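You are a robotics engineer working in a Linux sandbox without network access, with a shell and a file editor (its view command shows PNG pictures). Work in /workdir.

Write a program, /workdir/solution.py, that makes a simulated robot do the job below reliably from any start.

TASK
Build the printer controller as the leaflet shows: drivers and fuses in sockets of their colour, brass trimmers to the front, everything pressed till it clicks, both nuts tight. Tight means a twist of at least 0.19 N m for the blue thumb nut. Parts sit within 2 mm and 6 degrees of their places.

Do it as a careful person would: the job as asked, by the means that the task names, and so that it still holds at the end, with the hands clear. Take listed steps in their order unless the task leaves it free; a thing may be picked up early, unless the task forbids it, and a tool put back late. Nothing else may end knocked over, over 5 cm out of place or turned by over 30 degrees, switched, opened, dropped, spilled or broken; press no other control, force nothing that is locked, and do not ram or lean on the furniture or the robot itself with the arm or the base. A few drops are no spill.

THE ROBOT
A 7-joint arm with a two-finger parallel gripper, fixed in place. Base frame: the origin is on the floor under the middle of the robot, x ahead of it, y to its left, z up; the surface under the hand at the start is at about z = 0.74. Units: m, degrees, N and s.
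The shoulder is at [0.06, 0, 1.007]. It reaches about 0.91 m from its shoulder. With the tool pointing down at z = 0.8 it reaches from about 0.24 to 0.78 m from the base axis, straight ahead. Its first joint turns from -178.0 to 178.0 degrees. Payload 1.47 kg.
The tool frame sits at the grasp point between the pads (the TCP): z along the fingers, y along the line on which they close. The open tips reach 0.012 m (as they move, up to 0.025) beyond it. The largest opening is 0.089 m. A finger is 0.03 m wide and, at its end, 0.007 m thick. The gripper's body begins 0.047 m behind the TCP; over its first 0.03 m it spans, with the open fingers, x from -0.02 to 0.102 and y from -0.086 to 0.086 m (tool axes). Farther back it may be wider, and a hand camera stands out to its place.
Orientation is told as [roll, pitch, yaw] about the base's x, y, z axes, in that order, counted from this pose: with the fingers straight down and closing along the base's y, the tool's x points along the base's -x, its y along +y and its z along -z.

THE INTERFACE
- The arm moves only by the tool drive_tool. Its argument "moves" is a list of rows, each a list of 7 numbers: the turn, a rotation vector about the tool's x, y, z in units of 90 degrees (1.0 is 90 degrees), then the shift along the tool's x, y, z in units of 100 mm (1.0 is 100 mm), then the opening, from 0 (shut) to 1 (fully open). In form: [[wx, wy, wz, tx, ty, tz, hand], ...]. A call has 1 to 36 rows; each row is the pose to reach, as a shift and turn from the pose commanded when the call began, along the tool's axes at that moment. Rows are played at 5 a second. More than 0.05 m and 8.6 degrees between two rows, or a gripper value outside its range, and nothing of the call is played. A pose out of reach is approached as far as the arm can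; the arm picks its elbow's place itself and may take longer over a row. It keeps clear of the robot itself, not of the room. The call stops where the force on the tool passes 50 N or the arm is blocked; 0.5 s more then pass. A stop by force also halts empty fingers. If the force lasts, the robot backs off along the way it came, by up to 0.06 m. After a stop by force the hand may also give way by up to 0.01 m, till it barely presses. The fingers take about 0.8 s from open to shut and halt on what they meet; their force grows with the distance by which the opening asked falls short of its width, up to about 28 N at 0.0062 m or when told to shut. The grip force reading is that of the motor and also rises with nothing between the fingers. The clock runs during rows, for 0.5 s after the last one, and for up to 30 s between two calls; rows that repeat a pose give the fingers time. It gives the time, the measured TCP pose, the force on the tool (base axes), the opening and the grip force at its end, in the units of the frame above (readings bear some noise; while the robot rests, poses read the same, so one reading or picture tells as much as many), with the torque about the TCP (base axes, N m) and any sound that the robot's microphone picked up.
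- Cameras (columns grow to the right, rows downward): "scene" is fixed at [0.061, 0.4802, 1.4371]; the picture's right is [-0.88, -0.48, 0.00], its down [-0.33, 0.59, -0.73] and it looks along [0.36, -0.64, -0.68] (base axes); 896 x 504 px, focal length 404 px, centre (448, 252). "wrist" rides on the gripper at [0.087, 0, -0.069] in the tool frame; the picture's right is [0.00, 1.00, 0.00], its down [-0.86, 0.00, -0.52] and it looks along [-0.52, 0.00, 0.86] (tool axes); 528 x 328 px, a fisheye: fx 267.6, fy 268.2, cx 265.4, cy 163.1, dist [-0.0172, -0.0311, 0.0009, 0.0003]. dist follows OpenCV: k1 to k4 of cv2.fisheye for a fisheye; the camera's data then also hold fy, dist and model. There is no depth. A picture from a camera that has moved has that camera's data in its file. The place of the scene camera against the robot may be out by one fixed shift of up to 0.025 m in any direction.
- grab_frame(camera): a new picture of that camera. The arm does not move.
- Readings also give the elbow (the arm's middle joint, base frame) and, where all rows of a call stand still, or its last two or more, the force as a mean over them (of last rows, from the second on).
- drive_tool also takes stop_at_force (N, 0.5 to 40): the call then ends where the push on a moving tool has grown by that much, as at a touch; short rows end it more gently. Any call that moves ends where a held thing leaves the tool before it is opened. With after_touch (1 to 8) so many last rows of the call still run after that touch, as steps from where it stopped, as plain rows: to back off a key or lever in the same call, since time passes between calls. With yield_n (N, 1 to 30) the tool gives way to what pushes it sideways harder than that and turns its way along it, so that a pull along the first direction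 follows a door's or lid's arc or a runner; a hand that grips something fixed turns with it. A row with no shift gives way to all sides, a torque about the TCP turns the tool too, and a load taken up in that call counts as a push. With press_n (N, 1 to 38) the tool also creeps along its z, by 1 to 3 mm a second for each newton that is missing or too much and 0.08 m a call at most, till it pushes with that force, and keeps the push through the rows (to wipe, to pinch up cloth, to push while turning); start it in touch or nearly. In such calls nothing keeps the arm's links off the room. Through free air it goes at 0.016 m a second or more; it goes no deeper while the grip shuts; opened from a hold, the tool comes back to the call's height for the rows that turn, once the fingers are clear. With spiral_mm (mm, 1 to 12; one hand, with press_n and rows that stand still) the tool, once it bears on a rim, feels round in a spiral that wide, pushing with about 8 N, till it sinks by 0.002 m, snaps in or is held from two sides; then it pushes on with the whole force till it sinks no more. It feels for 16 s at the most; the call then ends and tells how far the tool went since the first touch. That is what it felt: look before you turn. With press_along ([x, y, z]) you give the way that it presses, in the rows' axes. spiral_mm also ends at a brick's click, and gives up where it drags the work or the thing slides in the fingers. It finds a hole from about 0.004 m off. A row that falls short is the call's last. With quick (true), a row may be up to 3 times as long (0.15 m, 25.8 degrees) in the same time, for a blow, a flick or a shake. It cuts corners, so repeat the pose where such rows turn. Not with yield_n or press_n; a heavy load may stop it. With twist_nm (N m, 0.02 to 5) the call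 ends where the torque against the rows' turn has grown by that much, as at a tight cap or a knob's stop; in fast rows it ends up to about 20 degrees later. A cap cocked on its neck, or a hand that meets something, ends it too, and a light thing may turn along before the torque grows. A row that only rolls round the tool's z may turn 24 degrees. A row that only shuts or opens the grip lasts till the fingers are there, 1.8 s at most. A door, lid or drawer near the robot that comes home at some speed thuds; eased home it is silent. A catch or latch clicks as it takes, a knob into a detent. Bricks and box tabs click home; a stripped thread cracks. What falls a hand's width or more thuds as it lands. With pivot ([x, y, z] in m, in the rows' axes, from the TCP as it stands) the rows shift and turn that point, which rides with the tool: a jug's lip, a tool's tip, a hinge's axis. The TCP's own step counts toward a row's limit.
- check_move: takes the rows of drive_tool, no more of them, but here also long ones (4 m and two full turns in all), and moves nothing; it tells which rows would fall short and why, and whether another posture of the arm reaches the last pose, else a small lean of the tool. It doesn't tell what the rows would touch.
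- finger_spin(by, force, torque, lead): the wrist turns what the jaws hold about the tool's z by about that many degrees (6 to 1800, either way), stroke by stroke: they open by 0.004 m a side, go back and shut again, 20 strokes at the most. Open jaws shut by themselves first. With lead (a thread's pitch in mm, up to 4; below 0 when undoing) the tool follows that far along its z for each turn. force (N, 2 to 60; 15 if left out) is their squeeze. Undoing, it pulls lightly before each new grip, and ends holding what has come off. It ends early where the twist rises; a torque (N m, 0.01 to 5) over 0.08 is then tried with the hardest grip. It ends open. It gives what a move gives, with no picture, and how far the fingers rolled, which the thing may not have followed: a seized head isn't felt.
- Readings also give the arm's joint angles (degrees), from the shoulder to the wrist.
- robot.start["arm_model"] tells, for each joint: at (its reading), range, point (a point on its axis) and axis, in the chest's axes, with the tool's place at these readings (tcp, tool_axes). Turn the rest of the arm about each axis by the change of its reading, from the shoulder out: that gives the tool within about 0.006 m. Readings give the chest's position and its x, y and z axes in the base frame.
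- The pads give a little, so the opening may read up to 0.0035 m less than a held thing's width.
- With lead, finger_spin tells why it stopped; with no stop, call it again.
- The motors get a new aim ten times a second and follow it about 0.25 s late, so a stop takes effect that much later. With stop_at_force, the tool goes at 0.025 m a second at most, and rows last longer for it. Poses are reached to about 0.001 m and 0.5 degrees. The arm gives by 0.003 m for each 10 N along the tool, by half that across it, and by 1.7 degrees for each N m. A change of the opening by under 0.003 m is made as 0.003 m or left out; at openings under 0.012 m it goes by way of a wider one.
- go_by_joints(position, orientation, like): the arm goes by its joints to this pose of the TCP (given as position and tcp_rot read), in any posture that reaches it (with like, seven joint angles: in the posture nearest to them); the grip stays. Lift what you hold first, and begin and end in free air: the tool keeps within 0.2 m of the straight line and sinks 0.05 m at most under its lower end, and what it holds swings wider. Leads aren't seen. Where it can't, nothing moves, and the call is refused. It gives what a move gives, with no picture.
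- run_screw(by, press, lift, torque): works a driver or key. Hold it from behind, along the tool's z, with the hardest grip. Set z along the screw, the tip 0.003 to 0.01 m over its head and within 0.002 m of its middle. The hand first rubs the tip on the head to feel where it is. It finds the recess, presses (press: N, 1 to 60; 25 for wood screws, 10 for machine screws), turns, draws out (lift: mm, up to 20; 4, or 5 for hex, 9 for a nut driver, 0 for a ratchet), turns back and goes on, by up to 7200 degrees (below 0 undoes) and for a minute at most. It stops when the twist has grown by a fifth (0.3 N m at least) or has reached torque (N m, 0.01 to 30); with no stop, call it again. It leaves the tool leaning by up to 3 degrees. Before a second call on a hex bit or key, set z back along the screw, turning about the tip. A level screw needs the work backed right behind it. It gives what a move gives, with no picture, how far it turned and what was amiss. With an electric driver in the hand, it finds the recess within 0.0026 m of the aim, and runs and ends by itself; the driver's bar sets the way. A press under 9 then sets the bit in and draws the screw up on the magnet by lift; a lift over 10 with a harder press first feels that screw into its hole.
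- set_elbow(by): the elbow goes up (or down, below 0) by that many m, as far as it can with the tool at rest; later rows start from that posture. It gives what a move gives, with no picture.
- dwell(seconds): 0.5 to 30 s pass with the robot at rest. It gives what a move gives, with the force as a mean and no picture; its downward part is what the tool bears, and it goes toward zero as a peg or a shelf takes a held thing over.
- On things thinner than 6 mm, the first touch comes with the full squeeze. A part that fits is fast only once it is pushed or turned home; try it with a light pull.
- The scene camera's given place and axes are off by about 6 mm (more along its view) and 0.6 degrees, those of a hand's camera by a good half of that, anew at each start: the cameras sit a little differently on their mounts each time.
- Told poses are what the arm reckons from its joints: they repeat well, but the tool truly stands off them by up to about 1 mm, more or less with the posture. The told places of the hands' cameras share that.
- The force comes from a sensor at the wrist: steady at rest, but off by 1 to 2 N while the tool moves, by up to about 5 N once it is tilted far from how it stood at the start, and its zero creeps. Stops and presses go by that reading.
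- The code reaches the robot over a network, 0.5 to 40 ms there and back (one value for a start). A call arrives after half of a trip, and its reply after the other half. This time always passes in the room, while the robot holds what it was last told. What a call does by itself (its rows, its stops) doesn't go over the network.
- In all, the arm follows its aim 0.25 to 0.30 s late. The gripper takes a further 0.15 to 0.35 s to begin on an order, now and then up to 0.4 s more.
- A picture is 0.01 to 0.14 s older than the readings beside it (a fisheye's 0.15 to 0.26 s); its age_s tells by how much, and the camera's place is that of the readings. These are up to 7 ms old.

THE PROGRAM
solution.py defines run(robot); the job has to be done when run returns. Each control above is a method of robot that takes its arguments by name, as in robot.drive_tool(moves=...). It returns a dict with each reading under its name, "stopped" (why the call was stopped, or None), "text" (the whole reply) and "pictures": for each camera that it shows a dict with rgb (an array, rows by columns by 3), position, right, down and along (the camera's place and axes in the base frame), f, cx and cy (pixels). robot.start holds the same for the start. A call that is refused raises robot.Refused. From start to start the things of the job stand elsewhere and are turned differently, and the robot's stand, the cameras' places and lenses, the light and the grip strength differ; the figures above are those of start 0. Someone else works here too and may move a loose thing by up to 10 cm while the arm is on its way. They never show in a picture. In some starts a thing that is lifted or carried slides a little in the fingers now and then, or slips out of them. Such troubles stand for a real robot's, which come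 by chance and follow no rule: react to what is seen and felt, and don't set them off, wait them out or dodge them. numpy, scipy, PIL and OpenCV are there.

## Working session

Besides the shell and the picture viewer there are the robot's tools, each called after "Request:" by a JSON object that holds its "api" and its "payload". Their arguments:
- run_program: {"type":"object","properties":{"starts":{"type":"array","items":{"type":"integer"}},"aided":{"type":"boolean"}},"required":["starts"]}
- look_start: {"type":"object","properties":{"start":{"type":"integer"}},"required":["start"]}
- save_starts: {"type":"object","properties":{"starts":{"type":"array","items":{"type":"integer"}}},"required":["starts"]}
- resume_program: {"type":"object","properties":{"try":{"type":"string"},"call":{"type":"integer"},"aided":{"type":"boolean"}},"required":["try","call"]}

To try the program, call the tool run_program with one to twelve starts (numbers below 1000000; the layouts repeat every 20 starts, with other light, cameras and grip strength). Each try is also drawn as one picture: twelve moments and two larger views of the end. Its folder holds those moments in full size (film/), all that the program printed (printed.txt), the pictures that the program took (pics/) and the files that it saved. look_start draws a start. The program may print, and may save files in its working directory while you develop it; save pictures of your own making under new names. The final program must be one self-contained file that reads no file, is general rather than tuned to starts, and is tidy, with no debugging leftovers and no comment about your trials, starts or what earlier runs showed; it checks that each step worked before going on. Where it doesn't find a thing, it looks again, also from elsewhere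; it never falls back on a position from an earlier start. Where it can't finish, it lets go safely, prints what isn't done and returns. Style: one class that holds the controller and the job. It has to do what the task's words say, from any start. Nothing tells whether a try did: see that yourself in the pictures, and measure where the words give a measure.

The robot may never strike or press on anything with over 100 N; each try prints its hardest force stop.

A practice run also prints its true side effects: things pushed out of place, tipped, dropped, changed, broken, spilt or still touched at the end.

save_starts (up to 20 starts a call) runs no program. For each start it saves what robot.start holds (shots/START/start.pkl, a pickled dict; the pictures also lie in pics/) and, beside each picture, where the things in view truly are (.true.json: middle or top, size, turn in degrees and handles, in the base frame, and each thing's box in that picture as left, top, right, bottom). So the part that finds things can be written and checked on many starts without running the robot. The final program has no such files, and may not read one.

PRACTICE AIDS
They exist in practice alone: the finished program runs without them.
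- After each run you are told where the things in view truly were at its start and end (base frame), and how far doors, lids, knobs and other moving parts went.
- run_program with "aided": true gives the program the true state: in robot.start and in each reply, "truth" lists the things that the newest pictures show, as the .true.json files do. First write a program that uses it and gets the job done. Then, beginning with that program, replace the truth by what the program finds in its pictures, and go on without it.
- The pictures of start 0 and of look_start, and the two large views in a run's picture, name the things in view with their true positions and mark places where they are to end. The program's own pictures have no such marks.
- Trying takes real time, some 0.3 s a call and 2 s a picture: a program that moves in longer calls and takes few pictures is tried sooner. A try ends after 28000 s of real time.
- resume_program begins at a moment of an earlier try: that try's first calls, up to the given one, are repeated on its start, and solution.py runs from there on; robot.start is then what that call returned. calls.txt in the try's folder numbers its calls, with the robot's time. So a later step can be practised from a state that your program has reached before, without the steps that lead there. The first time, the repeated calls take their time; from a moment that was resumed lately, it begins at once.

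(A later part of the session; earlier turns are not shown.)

View /workdir/v/a.png

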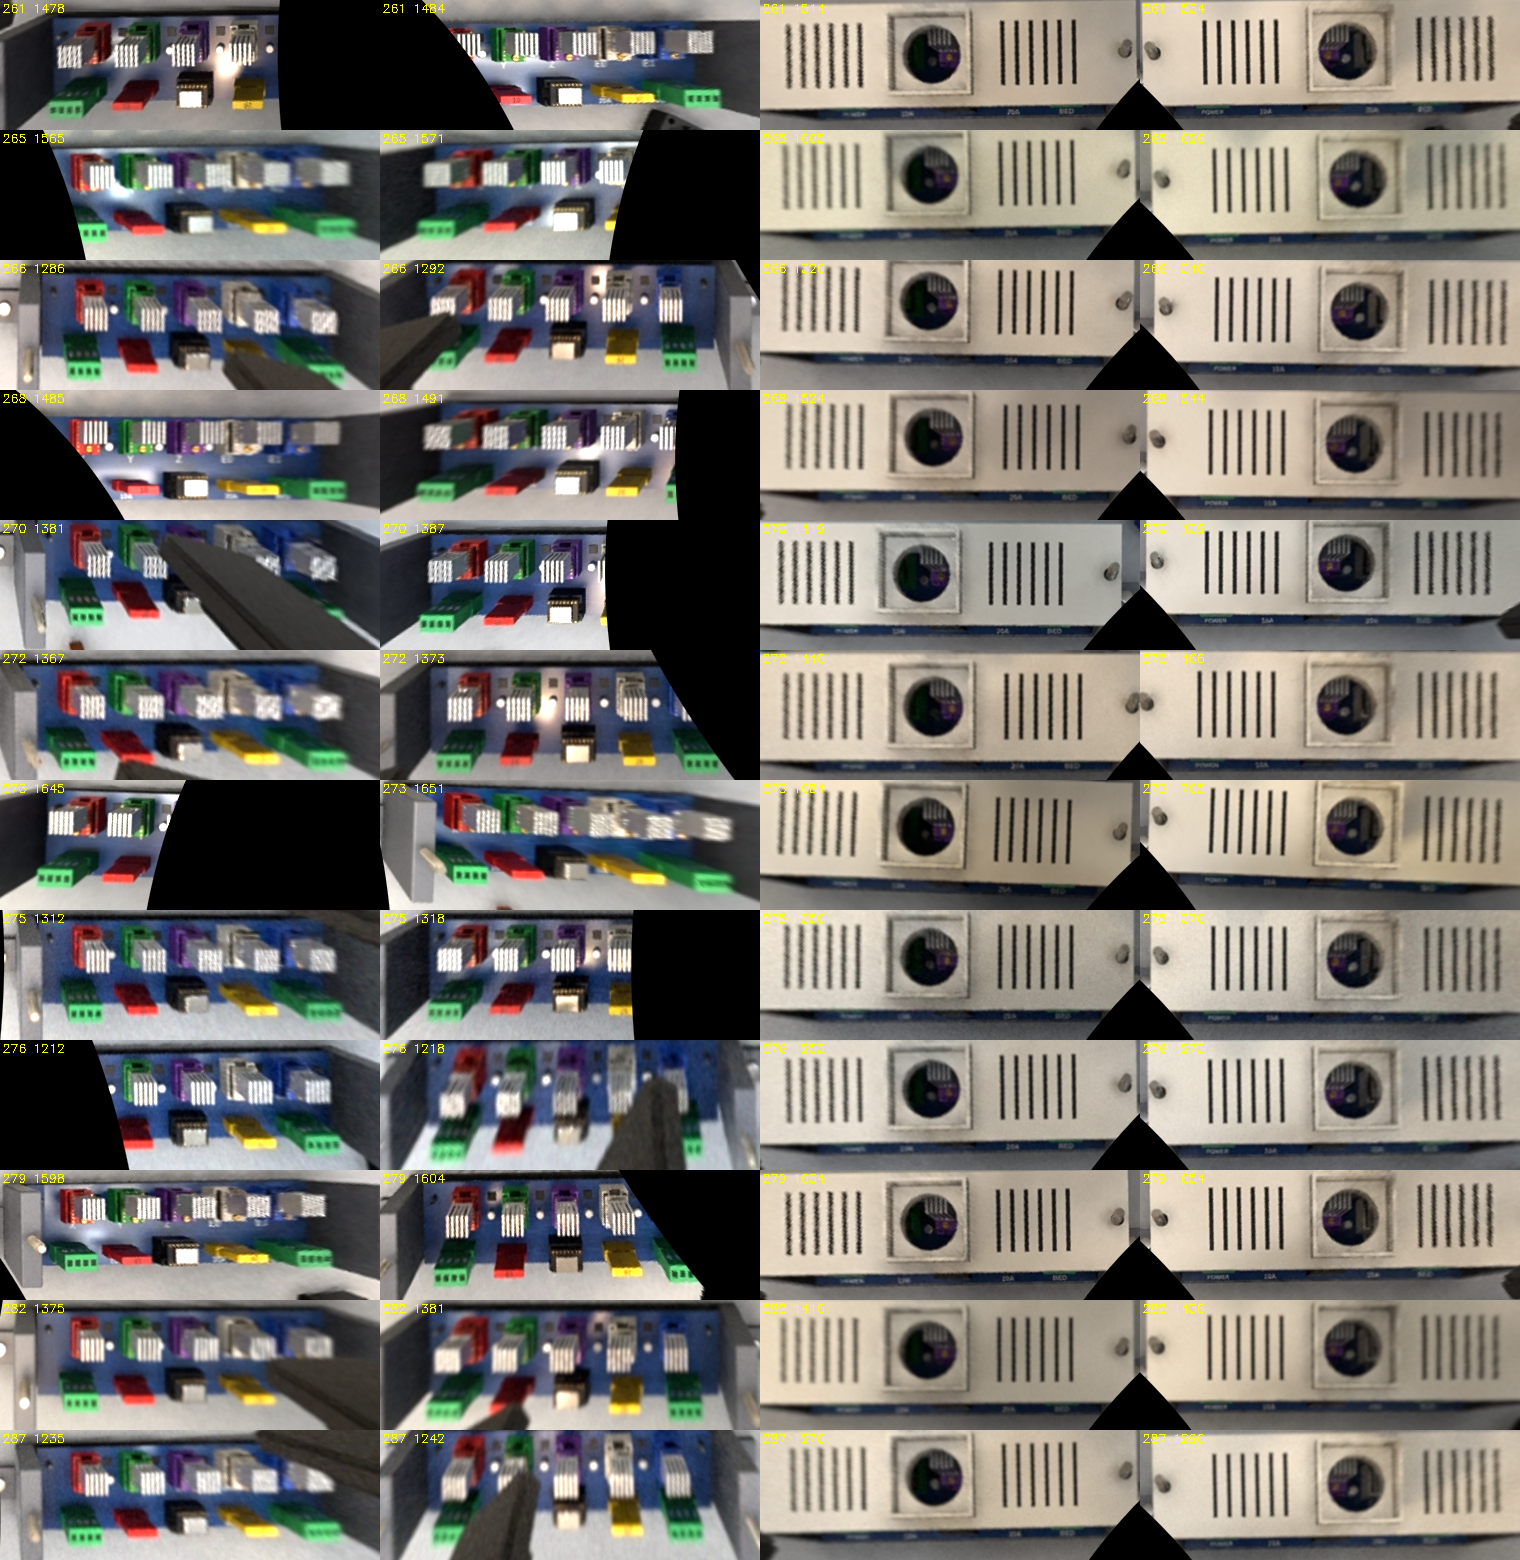

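```bash
cd /workdir; cat src/b_fit.py; sed -n '1,87p;290,350p' src/e_find.py
```

```text
# ---------------------------------------------------------------- solid models

def prism(paint, outline, low, high, axis=2):
    """A solid over an anticlockwise outline, from low to high along an axis (all in mm)."""
    outline = np.asarray(outline, float)
    ring = [np.roll(np.c_[outline, np.full(len(outline), h)], axis + 1, axis=1) * MM for h in (low, high)]
    faces = [ring[1], ring[0][::-1]]
    if high - low > 0.1:
        faces += [np.array([ring[0][i - 1], ring[0][i], ring[1][i], ring[1][i - 1]]) for i in range(len(outline))]
    return Record(paint=paint, faces=faces, low=ring[0].min(0), high=ring[1].max(0))


def block(paint, x, y, z):
    """A box; a side is (from, to), or one length about zero."""
    x, y, z = (sorted(side) if np.ndim(side) else (-side / 2, side / 2) for side in (x, y, z))
    return prism(paint, [(x[0], y[0]), (x[1], y[0]), (x[1], y[1]), (x[0], y[1])], *z)


def rod(paint, at, across, span, axis=2):
    angles = np.linspace(0, 2 * np.pi, 16, endpoint=False)
    return prism(paint, np.add(at, across / 2 * np.c_[np.cos(angles), np.sin(angles)]), *span, axis)


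def about(middle, length):
    return middle - length / 2, middle + length / 2


def mark(height):
    """The span of a flat mark on a face at this height."""
    return height, height + 0.02


def frame(paint, at, size, wall, z):
    """Four walls round a rectangular opening; size is taken over the walls."""
    (x, y), (w, d) = at, size
    return ([block(paint, about(x, w), about(y + s * (d - wall) / 2, wall), z) for s in (-1, 1)]
            + [block(paint, about(x + s * (w - wall) / 2, wall), about(y, d - 2 * wall), z) for s in (-1, 1)])


def build(solids):
    """A model to draw: faces of one paint that look the same way share a shade."""
    shades, faces, points = {}, [], []
    for index, solid in enumerate(solids):
        for corners in solid.faces:
            after = np.roll(corners, -1, 0)
            normal = unit(np.cross(corners, after).sum(0))
            main = int(np.argmax(np.abs(normal) + [1e-6, 0, 0]))
            shade = shades.setdefault((solid.paint, "-+"[int(normal[main] > 0)] + "xyz"[main]), len(shades) + 1)
            first = len(points)
            for a, b in zip(corners, after):
                points += list(np.linspace(a, b, 1 + int(np.linalg.norm(b - a) / (8 * MM)), endpoint=False))
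            faces.append((index, shade, slice(first, len(points)), normal, normal @ corners[0]))
    solid, shade, span, normal, offset = zip(*faces)
    return Record(points=np.array(points), solid=np.array(solid), shade=np.array((0,) + shade), span=span,
                  normal=np.array(normal), offset=np.array(offset), shades=shades,
                  low=np.array([s.low for s in solids]), high=np.array([s.high for s in solids]))


def resting(model, up):
    """The pose in which a model rests on the origin's level with one of its axes up."""
    T = DOWN if up[2] == -1 else pose(rot=Rotation.align_vectors([Z], [up])[0].as_matrix())
    points = apply(T, model.points)
    return shift(*-(points.min(0) + points.max(0))[:2] / 2, -points[:, 2].min()) @ T


def back_to_front(model, eye):
    """The faces turned to the eye (in the model's frame), in the order in which to paint them."""
    low, high = model.low[:, None], model.high[:, None]
    below = high <= model.low + 1e-7
    above = low >= model.high - 1e-7
    cannot_hide = ((below & (eye >= high)) | (above & (eye <= low))).any(-1)
    hides = ~cannot_hide & cannot_hide.T
    waiting = hides.sum(1) - 0.1 * np.linalg.norm((model.low + model.high) / 2 - eye, axis=1)
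    rank = np.zeros(len(waiting))
    for step in range(len(waiting)):
        solid = np.argmin(waiting)
        rank[solid], waiting[solid] = step, np.inf
        waiting -= hides[:, solid]
    facing = np.flatnonzero(model.normal @ eye > model.offset)
    return facing[np.argsort(rank[model.solid[facing]], kind="stable")]


def draw(view, model, T, window=None, fine=1):
    """Face numbers (0 is none) in a window (left, top, right, bottom) of the view."""
    left, top, right, bottom = window or (0, 0, *view.size)
    uv = project(view, apply(T, model.points))
    uv = np.round((((uv - (left, top) + 0.5) * fine) - 0.5) * 16).astype(np.int32)
    image = np.zeros(((bottom - top) * fine, (right - left) * fine), np.uint16)
    for face in back_to_front(model, apply(inv(T), view.camera[:3, 3])):
        cv2.fillPoly(image, [uv[model.span[face]]], int(face) + 1, shift=4)
    return image


def window_round(view, points, margin):
    uv = project(view, points)
    low = np.clip(np.floor(uv.min(0) - margin), 0, view.size)
    high = np.clip(np.ceil(uv.max(0) + margin), 0, view.size)
    return tuple(int(v) for v in (*low, *high))


def grow(mask, by):
    disc = cv2.getStructuringElement(cv2.MORPH_ELLIPSE, (2 * by + 1,) * 2)
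    return cv2.dilate(mask.astype(np.uint8), disc) > 0


def blur(image, sigma):
    return cv2.GaussianBlur(image, (0, 0), sigma, borderType=cv2.BORDER_REPLICATE).reshape(image.shape)


# ---------------------------------------------------------------- fitting a model to a picture

def coverage(view, model, faces, fine):
    """The share of each pixel that each shade covers, as blurred as the camera shows it."""
    h, w = faces.shape[0] // fine, faces.shape[1] // fine
    shade = model.shade[faces]
    present = np.flatnonzero(np.bincount(shade.ravel()))
    column = np.zeros(present[-1] + 1, int)
    column[present] = np.arange(len(present))
    cell = (np.arange(h * fine) // fine)[:, None] * w + np.arange(w * fine) // fine
    count = np.bincount((cell * len(present) + column[shade]).ravel(), minlength=w * h * len(present))
    return blur(count.reshape(h, w, -1).astype(np.float32) / fine ** 2, view.softness)


def pixel_flow(view, model, T, faces, window, used):
    """How each used pixel of the drawn model moves with a twist of its pose."""
    left, top, right, bottom = window
    ray = rays(view, np.dstack(np.meshgrid(np.arange(left, right), np.arange(top, bottom))))
    eye = view.camera[:3, 3]
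    normals = np.r_[[Z], model.normal @ T[:3, :3].T]
    gaps = np.r_[0, model.offset + normals[1:] @ (T[:3, 3] - eye)]
    depth = np.where(faces > 0, gaps[faces] / np.minimum((ray * normals[faces]).sum(-1), -1e-3), 9)
    depth = np.clip(depth, 0.02, 9).astype(np.float32)
    close, wide = (cv2.erode(depth, np.ones((size, size), np.uint8)) for size in (3, 25))
    point = eye + ray[used] * np.minimum(np.where(close < 9, close, wide), 1)[used, None]
    pixel = project(view, point)
    flow = np.stack([project(view, point + 1e-5 * axis) - pixel for axis in (X, Y, Z)], -1) / 1e-5
    return np.concatenate([flow, np.cross((point - T[:3, 3])[:, None], flow)], -1)


def compare(view, model, T, scale=1.0, tile=36):
    """Draws the model at T and compares its edges with the picture's. Light and glare are unknown, so
    each shade gets the colour that suits the picture best, tile by tile.

    Gives the normal equations of a step of the pose, and how much of the edges round the model is
    explained (gain, and score as a share of them); None if too little of the model is in sight."""
    reach = int(2 + 2 * scale)
    window = left, top, right, bottom = window_round(view, apply(T, model.points), 2 * reach + 2)
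    w, h = right - left, bottom - top
    if min(w, h) < 12:
        return None
    fine = 4 if w * h < 20000 else 3
    faces = draw(view, model, T, window, fine)
    coarse = faces[fine // 2::fine, fine // 2::fine]
    free = ~view.hidden[top:bottom, left:right]
    used = grow(coarse > 0, reach) & free
    if (used & (coarse > 0)).sum() < 30:
        return None
    cover = coverage(view, model, faces, fine)
    picture = view.rgb[top:bottom, left:right]
    weight = free.astype(np.float32)[..., None]
    near, far = (blur(weight, s * scale) + 1e-6 for s in (0.6, 2.2))

    def edges(image):
        image = blur(image * weight, 0.6 * scale)
        return image / near - blur(image, 2.12 * scale) / far

    basis, seen, cover = edges(cover), edges(picture)[used], cover[used]
    row, col = np.nonzero(used)
    slope = np.stack([basis[row, np.minimum(col + 1, w - 1)] - basis[row, np.maximum(col - 1, 0)],
                      basis[np.minimum(row + 1, h - 1), col] - basis[np.maximum(row - 1, 0), col]], -1) / 2
    basis, area = basis[used], cover.sum(0)
    plain = (cover.T @ picture[used]) / (area[:, None] + 1e-3)
    flow = pixel_flow(view, model, T, coarse, window, used)

    size = tile * max(1, scale / 2)
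    across, down = (max(1, int(length / size)) for length in (w, h))
    tiles = row * down // h * across + col * across // w
    information, pull, left_over = np.zeros((6, 6)), np.zeros(6), 0.0
    for number in np.unique(tiles):
        here = tiles == number
        shades = np.abs(basis[here]).max(0) > 2e-3
        A, b = basis[here][:, shades], seen[here]
        trust = np.ones((len(b), 1))
        for _ in range(2):
            solver = np.linalg.inv((A * trust).T @ A + 0.01 * np.eye(shades.sum()))
            colours = solver @ ((A * trust).T @ b + 0.01 * plain[shades])
            miss = b - A @ colours
            error = (miss ** 2).sum(1)
            trust = 1 / (1 + error / (6 * error.mean() + 1e-5))[:, None]
        jacobian = -(colours.T @ slope[here][:, shades]) @ flow[here]
        flat = jacobian.reshape(len(b), -1)
        jacobian = (flat - A @ (solver @ ((A * trust).T @ flat))).reshape(-1, 6)
        noise = 10 * scale ** 2 * (error.mean() + 0.1 * (b ** 2).sum(1).mean() + 2e-5)
        weighted = jacobian * np.repeat(trust, 3, 0) / noise
        information += weighted.T @ jacobian
        pull += weighted.T @ miss.ravel()
        left_over += error.sum()
    energy = float((seen ** 2).sum())
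    return Record(information=information, pull=pull, gain=energy - left_over, score=1 - left_over / energy)


def fit(views, model, T, spread, scales=(2, 1, 1), axes=np.eye(3)):
    """The pose near T that suits the pictures best. spread tells how far (mm along, then degrees about
    the given axes) it may be expected to lie off."""
    both = np.kron(np.eye(2), axes)
    prior = both @ np.diag(np.r_[np.multiply(spread[:3], MM), np.radians(spread[3:])] ** -2.0) @ both.T
    start = T
    for scale in scales:
        for _ in range(4):
            results = [result for view in views if (result := compare(view, model, T, scale))]
            if not results:
                return None
            information = sum(result.information for result in results)
            pull = sum(result.pull for result in results) - prior @ twist_between(start, T)
            step = np.linalg.solve(information + prior, pull)
            before, after = (project(views[0], apply(S, model.points)) for S in (T, nudge(T, step)))
            moved = np.abs(after - before).max()
            T = nudge(T, step * min(1, 3 * scale / (moved + 1e-9)))
            if moved < 0.12 * scale:
                break
    return Record(pose=T, information=information, score=np.mean([result.score for result in results]),
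                  gain=sum(result.gain for result in results))


def solve_mount(views, model, T, mount, told):
    """The camera's mount and the pose of a level thing at T's height that make all views of it agree."""
    arm_error = np.diag(np.r_[[0.3 * MM] * 3, [0.0015] * 3] ** 2)
    doubt = np.r_[[4 * MM] * 3, [0.008] * 3, 1, 1, 0.05 * MM, 0.001, 0.001, 1]
    for scales in ((4, 3, 2), (2, 1), (1,)):
        sightings = []
        for view in views:
            view.camera = view.tool @ mount
            result = fit([view], model, T, np.multiply((2, 2, 2, 0.4, 0.4, 0.4), scales[0]), scales)
            if result:
                weight = np.linalg.inv(np.linalg.inv(result.information + np.eye(6)) + arm_error)
                sightings.append((view.tool, inv(view.camera) @ result.pose, np.linalg.cholesky(weight).T))

        def misses(x):
            return np.concatenate([x / doubt] + [w @ twist_between(nudge(T, x[6:]), tool @ nudge(told, x[:6]) @ seen)
                                                 for tool, seen, w in sightings])

        x = least_squares(misses, np.zeros(12), x_scale=MM, loss="soft_l1").x
        mount, T = nudge(told, x[:6]), level(nudge(T, x[6:]), T[2, 3])
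    return mount, T


# ---------------------------------------------------------------- finding things by their looks

PAINTS = dict(red=(1.35, 0.35, 0.3), green=(0.45, 1.15, 0.62), purple=(0.78, 0.45, 1.05), white=(2, 1.95, 1.85),
              blue=(0.42, 0.66, 1.35), yellow=(1.6, 1.35, 0.3), black=(0.33, 0.33, 0.34), brass=(1.5, 1.25, 0.75),
              metal=(1.7, 1.7, 1.7), steel=(1.3, 1.3, 1.3), slate=(0.62, 0.62, 0.65), navy=(0.28, 0.42, 0.72),
              pine=(0.4, 1, 0.6), teal=(0.4, 0.8, 0.75), ivory=(1.6, 1.55, 1.42))
HUES = dict(red=-8, yellow=-80, green=-132, blue=120, purple=55)
TABLE_GREY = 0.45


def face_colours(model, T):
    """The colours to be expected of the table and of each face."""
    colours = np.full((len(model.shade), 3), TABLE_GREY, np.float32)
    upward = np.r_[1, np.maximum(model.normal @ T[2, :3], 0)]
    for (paint, _), shade in model.shades.items():
        here, dim = model.shade == shade, 0.3 if paint.endswith("metal") else 0.55
        light = (dim + (1 - dim) * upward[here, None]) * (0.4 if paint.startswith("dark") else 1)
        colours[here] *= light * PAINTS[paint.split()[-1]]
    return colours


def tones(rgb):
    """Logarithmic colours, with hue counting for more than brightness."""
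    logs = np.log(rgb + 0.05)
    return 1.7 * logs - 0.7 * logs.mean(-1, keepdims=True)


def likeness(plan, model, T, margin=4):
    """How like the model (1 is exactly) the plan looks, for each shift of T; and the shift of the first entry."""
    window = left, top, right, bottom = window_round(plan, apply(T, model.points), margin + 1)
    faces = draw(plan, model, T, window, 4)
    drawn, solid = (cv2.resize(image, (right - left, bottom - top), interpolation=cv2.INTER_AREA)
                    for image in (face_colours(model, T)[faces], np.float32(faces > 0)))
    shadow = 0.5 * blur(solid, 5 * MM / plan.step) * (1 - solid)
    mask = grow(solid > 0.5, margin).astype(np.float32)
    wanted = tones(blur(drawn * (1 - shadow[..., None]), plan.softness))
    wanted = (wanted - wanted[mask > 0].mean(0)) * mask[..., None]
    seen = tones(plan.rgb)
    seen[plan.hidden] = np.median(seen, axis=(0, 1))

    def slide(image, kernel):
        return cv2.matchTemplate(np.ascontiguousarray(image), kernel, cv2.TM_CCORR)

    spread = slide((seen ** 2).sum(2), mask) - sum(slide(seen[..., c], mask) ** 2 for c in range(3)) / mask.sum()
    return 2 * slide(seen, wanted) / (spread + (wanted ** 2).sum()), np.array([-left, -top])


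def best_matches(plan, model, poses):
    """Each of the poses, shifted to where it suits the plan best, as (likeness, pose), the best first."""
    found = []
    for T in poses:
        scores, first = likeness(plan, model, T)
        _, score, _, at = cv2.minMaxLoc(scores)
        found.append((score, shift(*(first + at) * (plan.step, -plan.step), 0) @ T))
    return sorted(found, key=lambda match: -match[0])


def find_large(view, model, T, half, turns):
    """The likeness and pose of a large flat thing in a square round T, turned from it by up to so many degrees."""
    for half, yaws in ((half, range(-turns, turns, 5)), (0.19, range(-3, 4))):
        plan = plan_view(view, T[:3, 3], half, half / 110)
        score, T = best_matches(plan, model, [T @ turn(Z, yaw) for yaw in yaws])[0]
    return score, T


def recognise_large(views, part, T):
    """The fit of the board or cover as it lies level near T."""
    return fit(views, part.model, find_large(views[0], part.model, T, 0.2, 10)[1], (5, 5, 2, 1, 1, 3), (3, 2, 1, 1))


def recognise_fallen(views, part, T):
    """The fit of the board or cover as it lies near T at any height and slope."""
    starts = []
    for height in (-12, 0, 12, 24, 36, 48):
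        _, S = find_large(views[0], part.model, shift(0, 0, height * MM) @ T, 0.2, 15)
        for pitch, roll in itertools.product((0, -10, 10), (0, -18, 18)):
            tilted = S @ turn(Y, pitch) @ turn(X, roll)
            gain = sum(result.gain for view in views if (result := compare(view, part.model, tilted, 4)))
            starts.append((gain, tilted))
    results = [fit(views, part.model, S, (10, 10, 10, 15, 15, 5), (5, 4, 3, 2, 1, 1))
               for _, S in sorted(starts, key=lambda start: -start[0])[:5]]
    return max(filter(None, results), key=lambda result: result.score, default=None)


# ---------------------------------------------------------------- a height map of the bench
                loose = (2, 2, 3, 2, 2, 6) if T[2, 2] > 0.9 else (2, 2, 3, 10, 10, 6)
                if result := fit(views, part.model, T, loose):
                    result.likeness = likeness_at(views, part, result.pose)
                    found.append(result)
    if not found:
        return None
    first = max(found, key=lambda result: result.score + result.likeness)
    rivals = [result for result in found if result.score + result.likeness > first.score + first.likeness - 0.25]
    return max(rivals, key=lambda result: result.gain / abs(first.gain) + result.likeness)


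# ---------------------------------------------------------------- finding a part that has fallen on the assembly

def changed(view, earlier, z):
    """The pixels that differ from an earlier view from the same stance, other than by light or a slight shift."""
    points = on_level(view, pixel_grid(view.size), z)
    now, then = blur(tones(view.rgb), 0.6), sample(earlier, blur(tones(earlier.rgb), 0.6), points)
    light = cv2.medianBlur(np.uint8(np.clip((now - then)[::4, ::4] * 100 + 128, 0, 255)), 21)
    then += cv2.resize(light, view.size) / np.float32(100) - 1.28
    differs = np.maximum(now - cv2.dilate(then, None), cv2.erode(then, None) - now).max(2) > 0.28
    differs &= ~view.hidden & (sample(earlier, np.float32(earlier.hidden), points, outside=1) == 0)
    solid = ~grow(~grow(differs, 2), 4)
    return ~grow(~grow(solid, 7), 5)


def stray_point(views, base, radius):
    """The middle of the lump of this radius that best fills the views' changed pixels, and how well it does."""
    steps = np.arange(-0.17, 0.17, CELL), np.arange(-0.08, 0.08, CELL), np.arange(0.003, 0.07, CELL)
    points = apply(base, np.stack(np.meshgrid(*steps, indexing="ij"), -1))
    flat = points.reshape(len(points), -1, 3)
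    votes = sum(sample(view, np.float32(view.changed), flat) for view in views)
    voters = sum(sample(view, np.float32(~view.hidden), flat) for view in views)
    share = gaussian_filter((votes / np.maximum(voters, 3)).reshape(points.shape[:3]) ** 2, 0.3 * radius / CELL)
    return points.reshape(-1, 3)[share.argmax()], share.max()


def cut_out(view, usual):
    """The view with all that has not changed painted over as bare table."""
    keep = blur(np.float32(view.changed), 0.8)[..., None]
    table = np.exp((usual + 0.7 * usual.mean()) / 1.7) - 0.05
    return Record(**{**vars(view), "rgb": np.float32(view.rgb * keep + table * (1 - keep))})


def tumbled_pose(views, cut, part, middle):
    """The pose of a part that lies anyhow round a point. cut are the views with their background painted over."""
    ups = [up for up in itertools.product((-1, 0, 1), repeat=3) if any(up) and (part.period == 360 or up[:2] >= (0, 0))]
    tilts = [pose(rot=resting(part.model, unit(np.array(up)))[:3, :3]) for up in ups]
    poses = [shift(middle) @ turn(Z, yaw) @ tilt @ shift(-part.middle)
             for up, tilt in zip(ups, tilts) for yaw in range(0, 360 if any(up[:2]) else part.period, 20)]
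    plans = [plan_of(view, part, middle, 0) for view in cut]
    scores = [np.mean([likeness(plan, part.model, T)[0].max() for plan in plans]) for T in poses]
    tried, found = [], []
    for T in (poses[i] for i in np.argsort(scores)[::-1]):
        if len(tried) < 12 and all(apart(T, S)[1] > 35 for S in tried):
            tried.append(T)
            if result := fit(views, part.model, T, (3, 3, 4, 15, 15, 15), (3, 2, 1, 1)):
                result.likeness = likeness_at(cut, part, result.pose)
                found.append(result)
    return max(found, key=lambda result: result.score + result.likeness, default=None)
```

```bash
cd /workdir; grep -n -i "#" solution.py | cut -c1-130; grep -n -i -E "trial|start [0-9]|run [0-9]|debug|todo|earlier run|pickle|open\(" solution.py; grep -n "print(" solution.py; python3 -m pyflakes solution.py 2>&1 | head; cmp solution.py final_v3.py && echo same
```

```text
23:# ---------------------------------------------------------------- poses (4 x 4, metres)
83:# ---------------------------------------------------------------- views (a fisheye, or with no lens a pinhole)
133:# ---------------------------------------------------------------- solid models
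242:# ---------------------------------------------------------------- fitting a model to a picture
379:# ---------------------------------------------------------------- the kit (mm; x right, y back, z up from the foot)
544:# ---------------------------------------------------------------- the hand
679:# ---------------------------------------------------------------- ways to take hold
794:# ---------------------------------------------------------------- finding things by their looks
878:# ---------------------------------------------------------------- a height map of the bench
1092:# ---------------------------------------------------------------- finding a part that has fallen on the assembly
1160:    # ------------------------------------------------------------ moving
1351:    # ------------------------------------------------------------ looking
1405:    # ------------------------------------------------------------ getting to know the bench
1596:    # ------------------------------------------------------------ taking and putting down
1837:    # ------------------------------------------------------------ fitting
1970:        print(f"{part.name}: {trouble}")
2035:            print(f"Stopped: {trouble}")
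2039:        print("Not fitted: " + ", ".join(left) if left else "The controller is built.")
python3.13: No module named pyflakes
same
```

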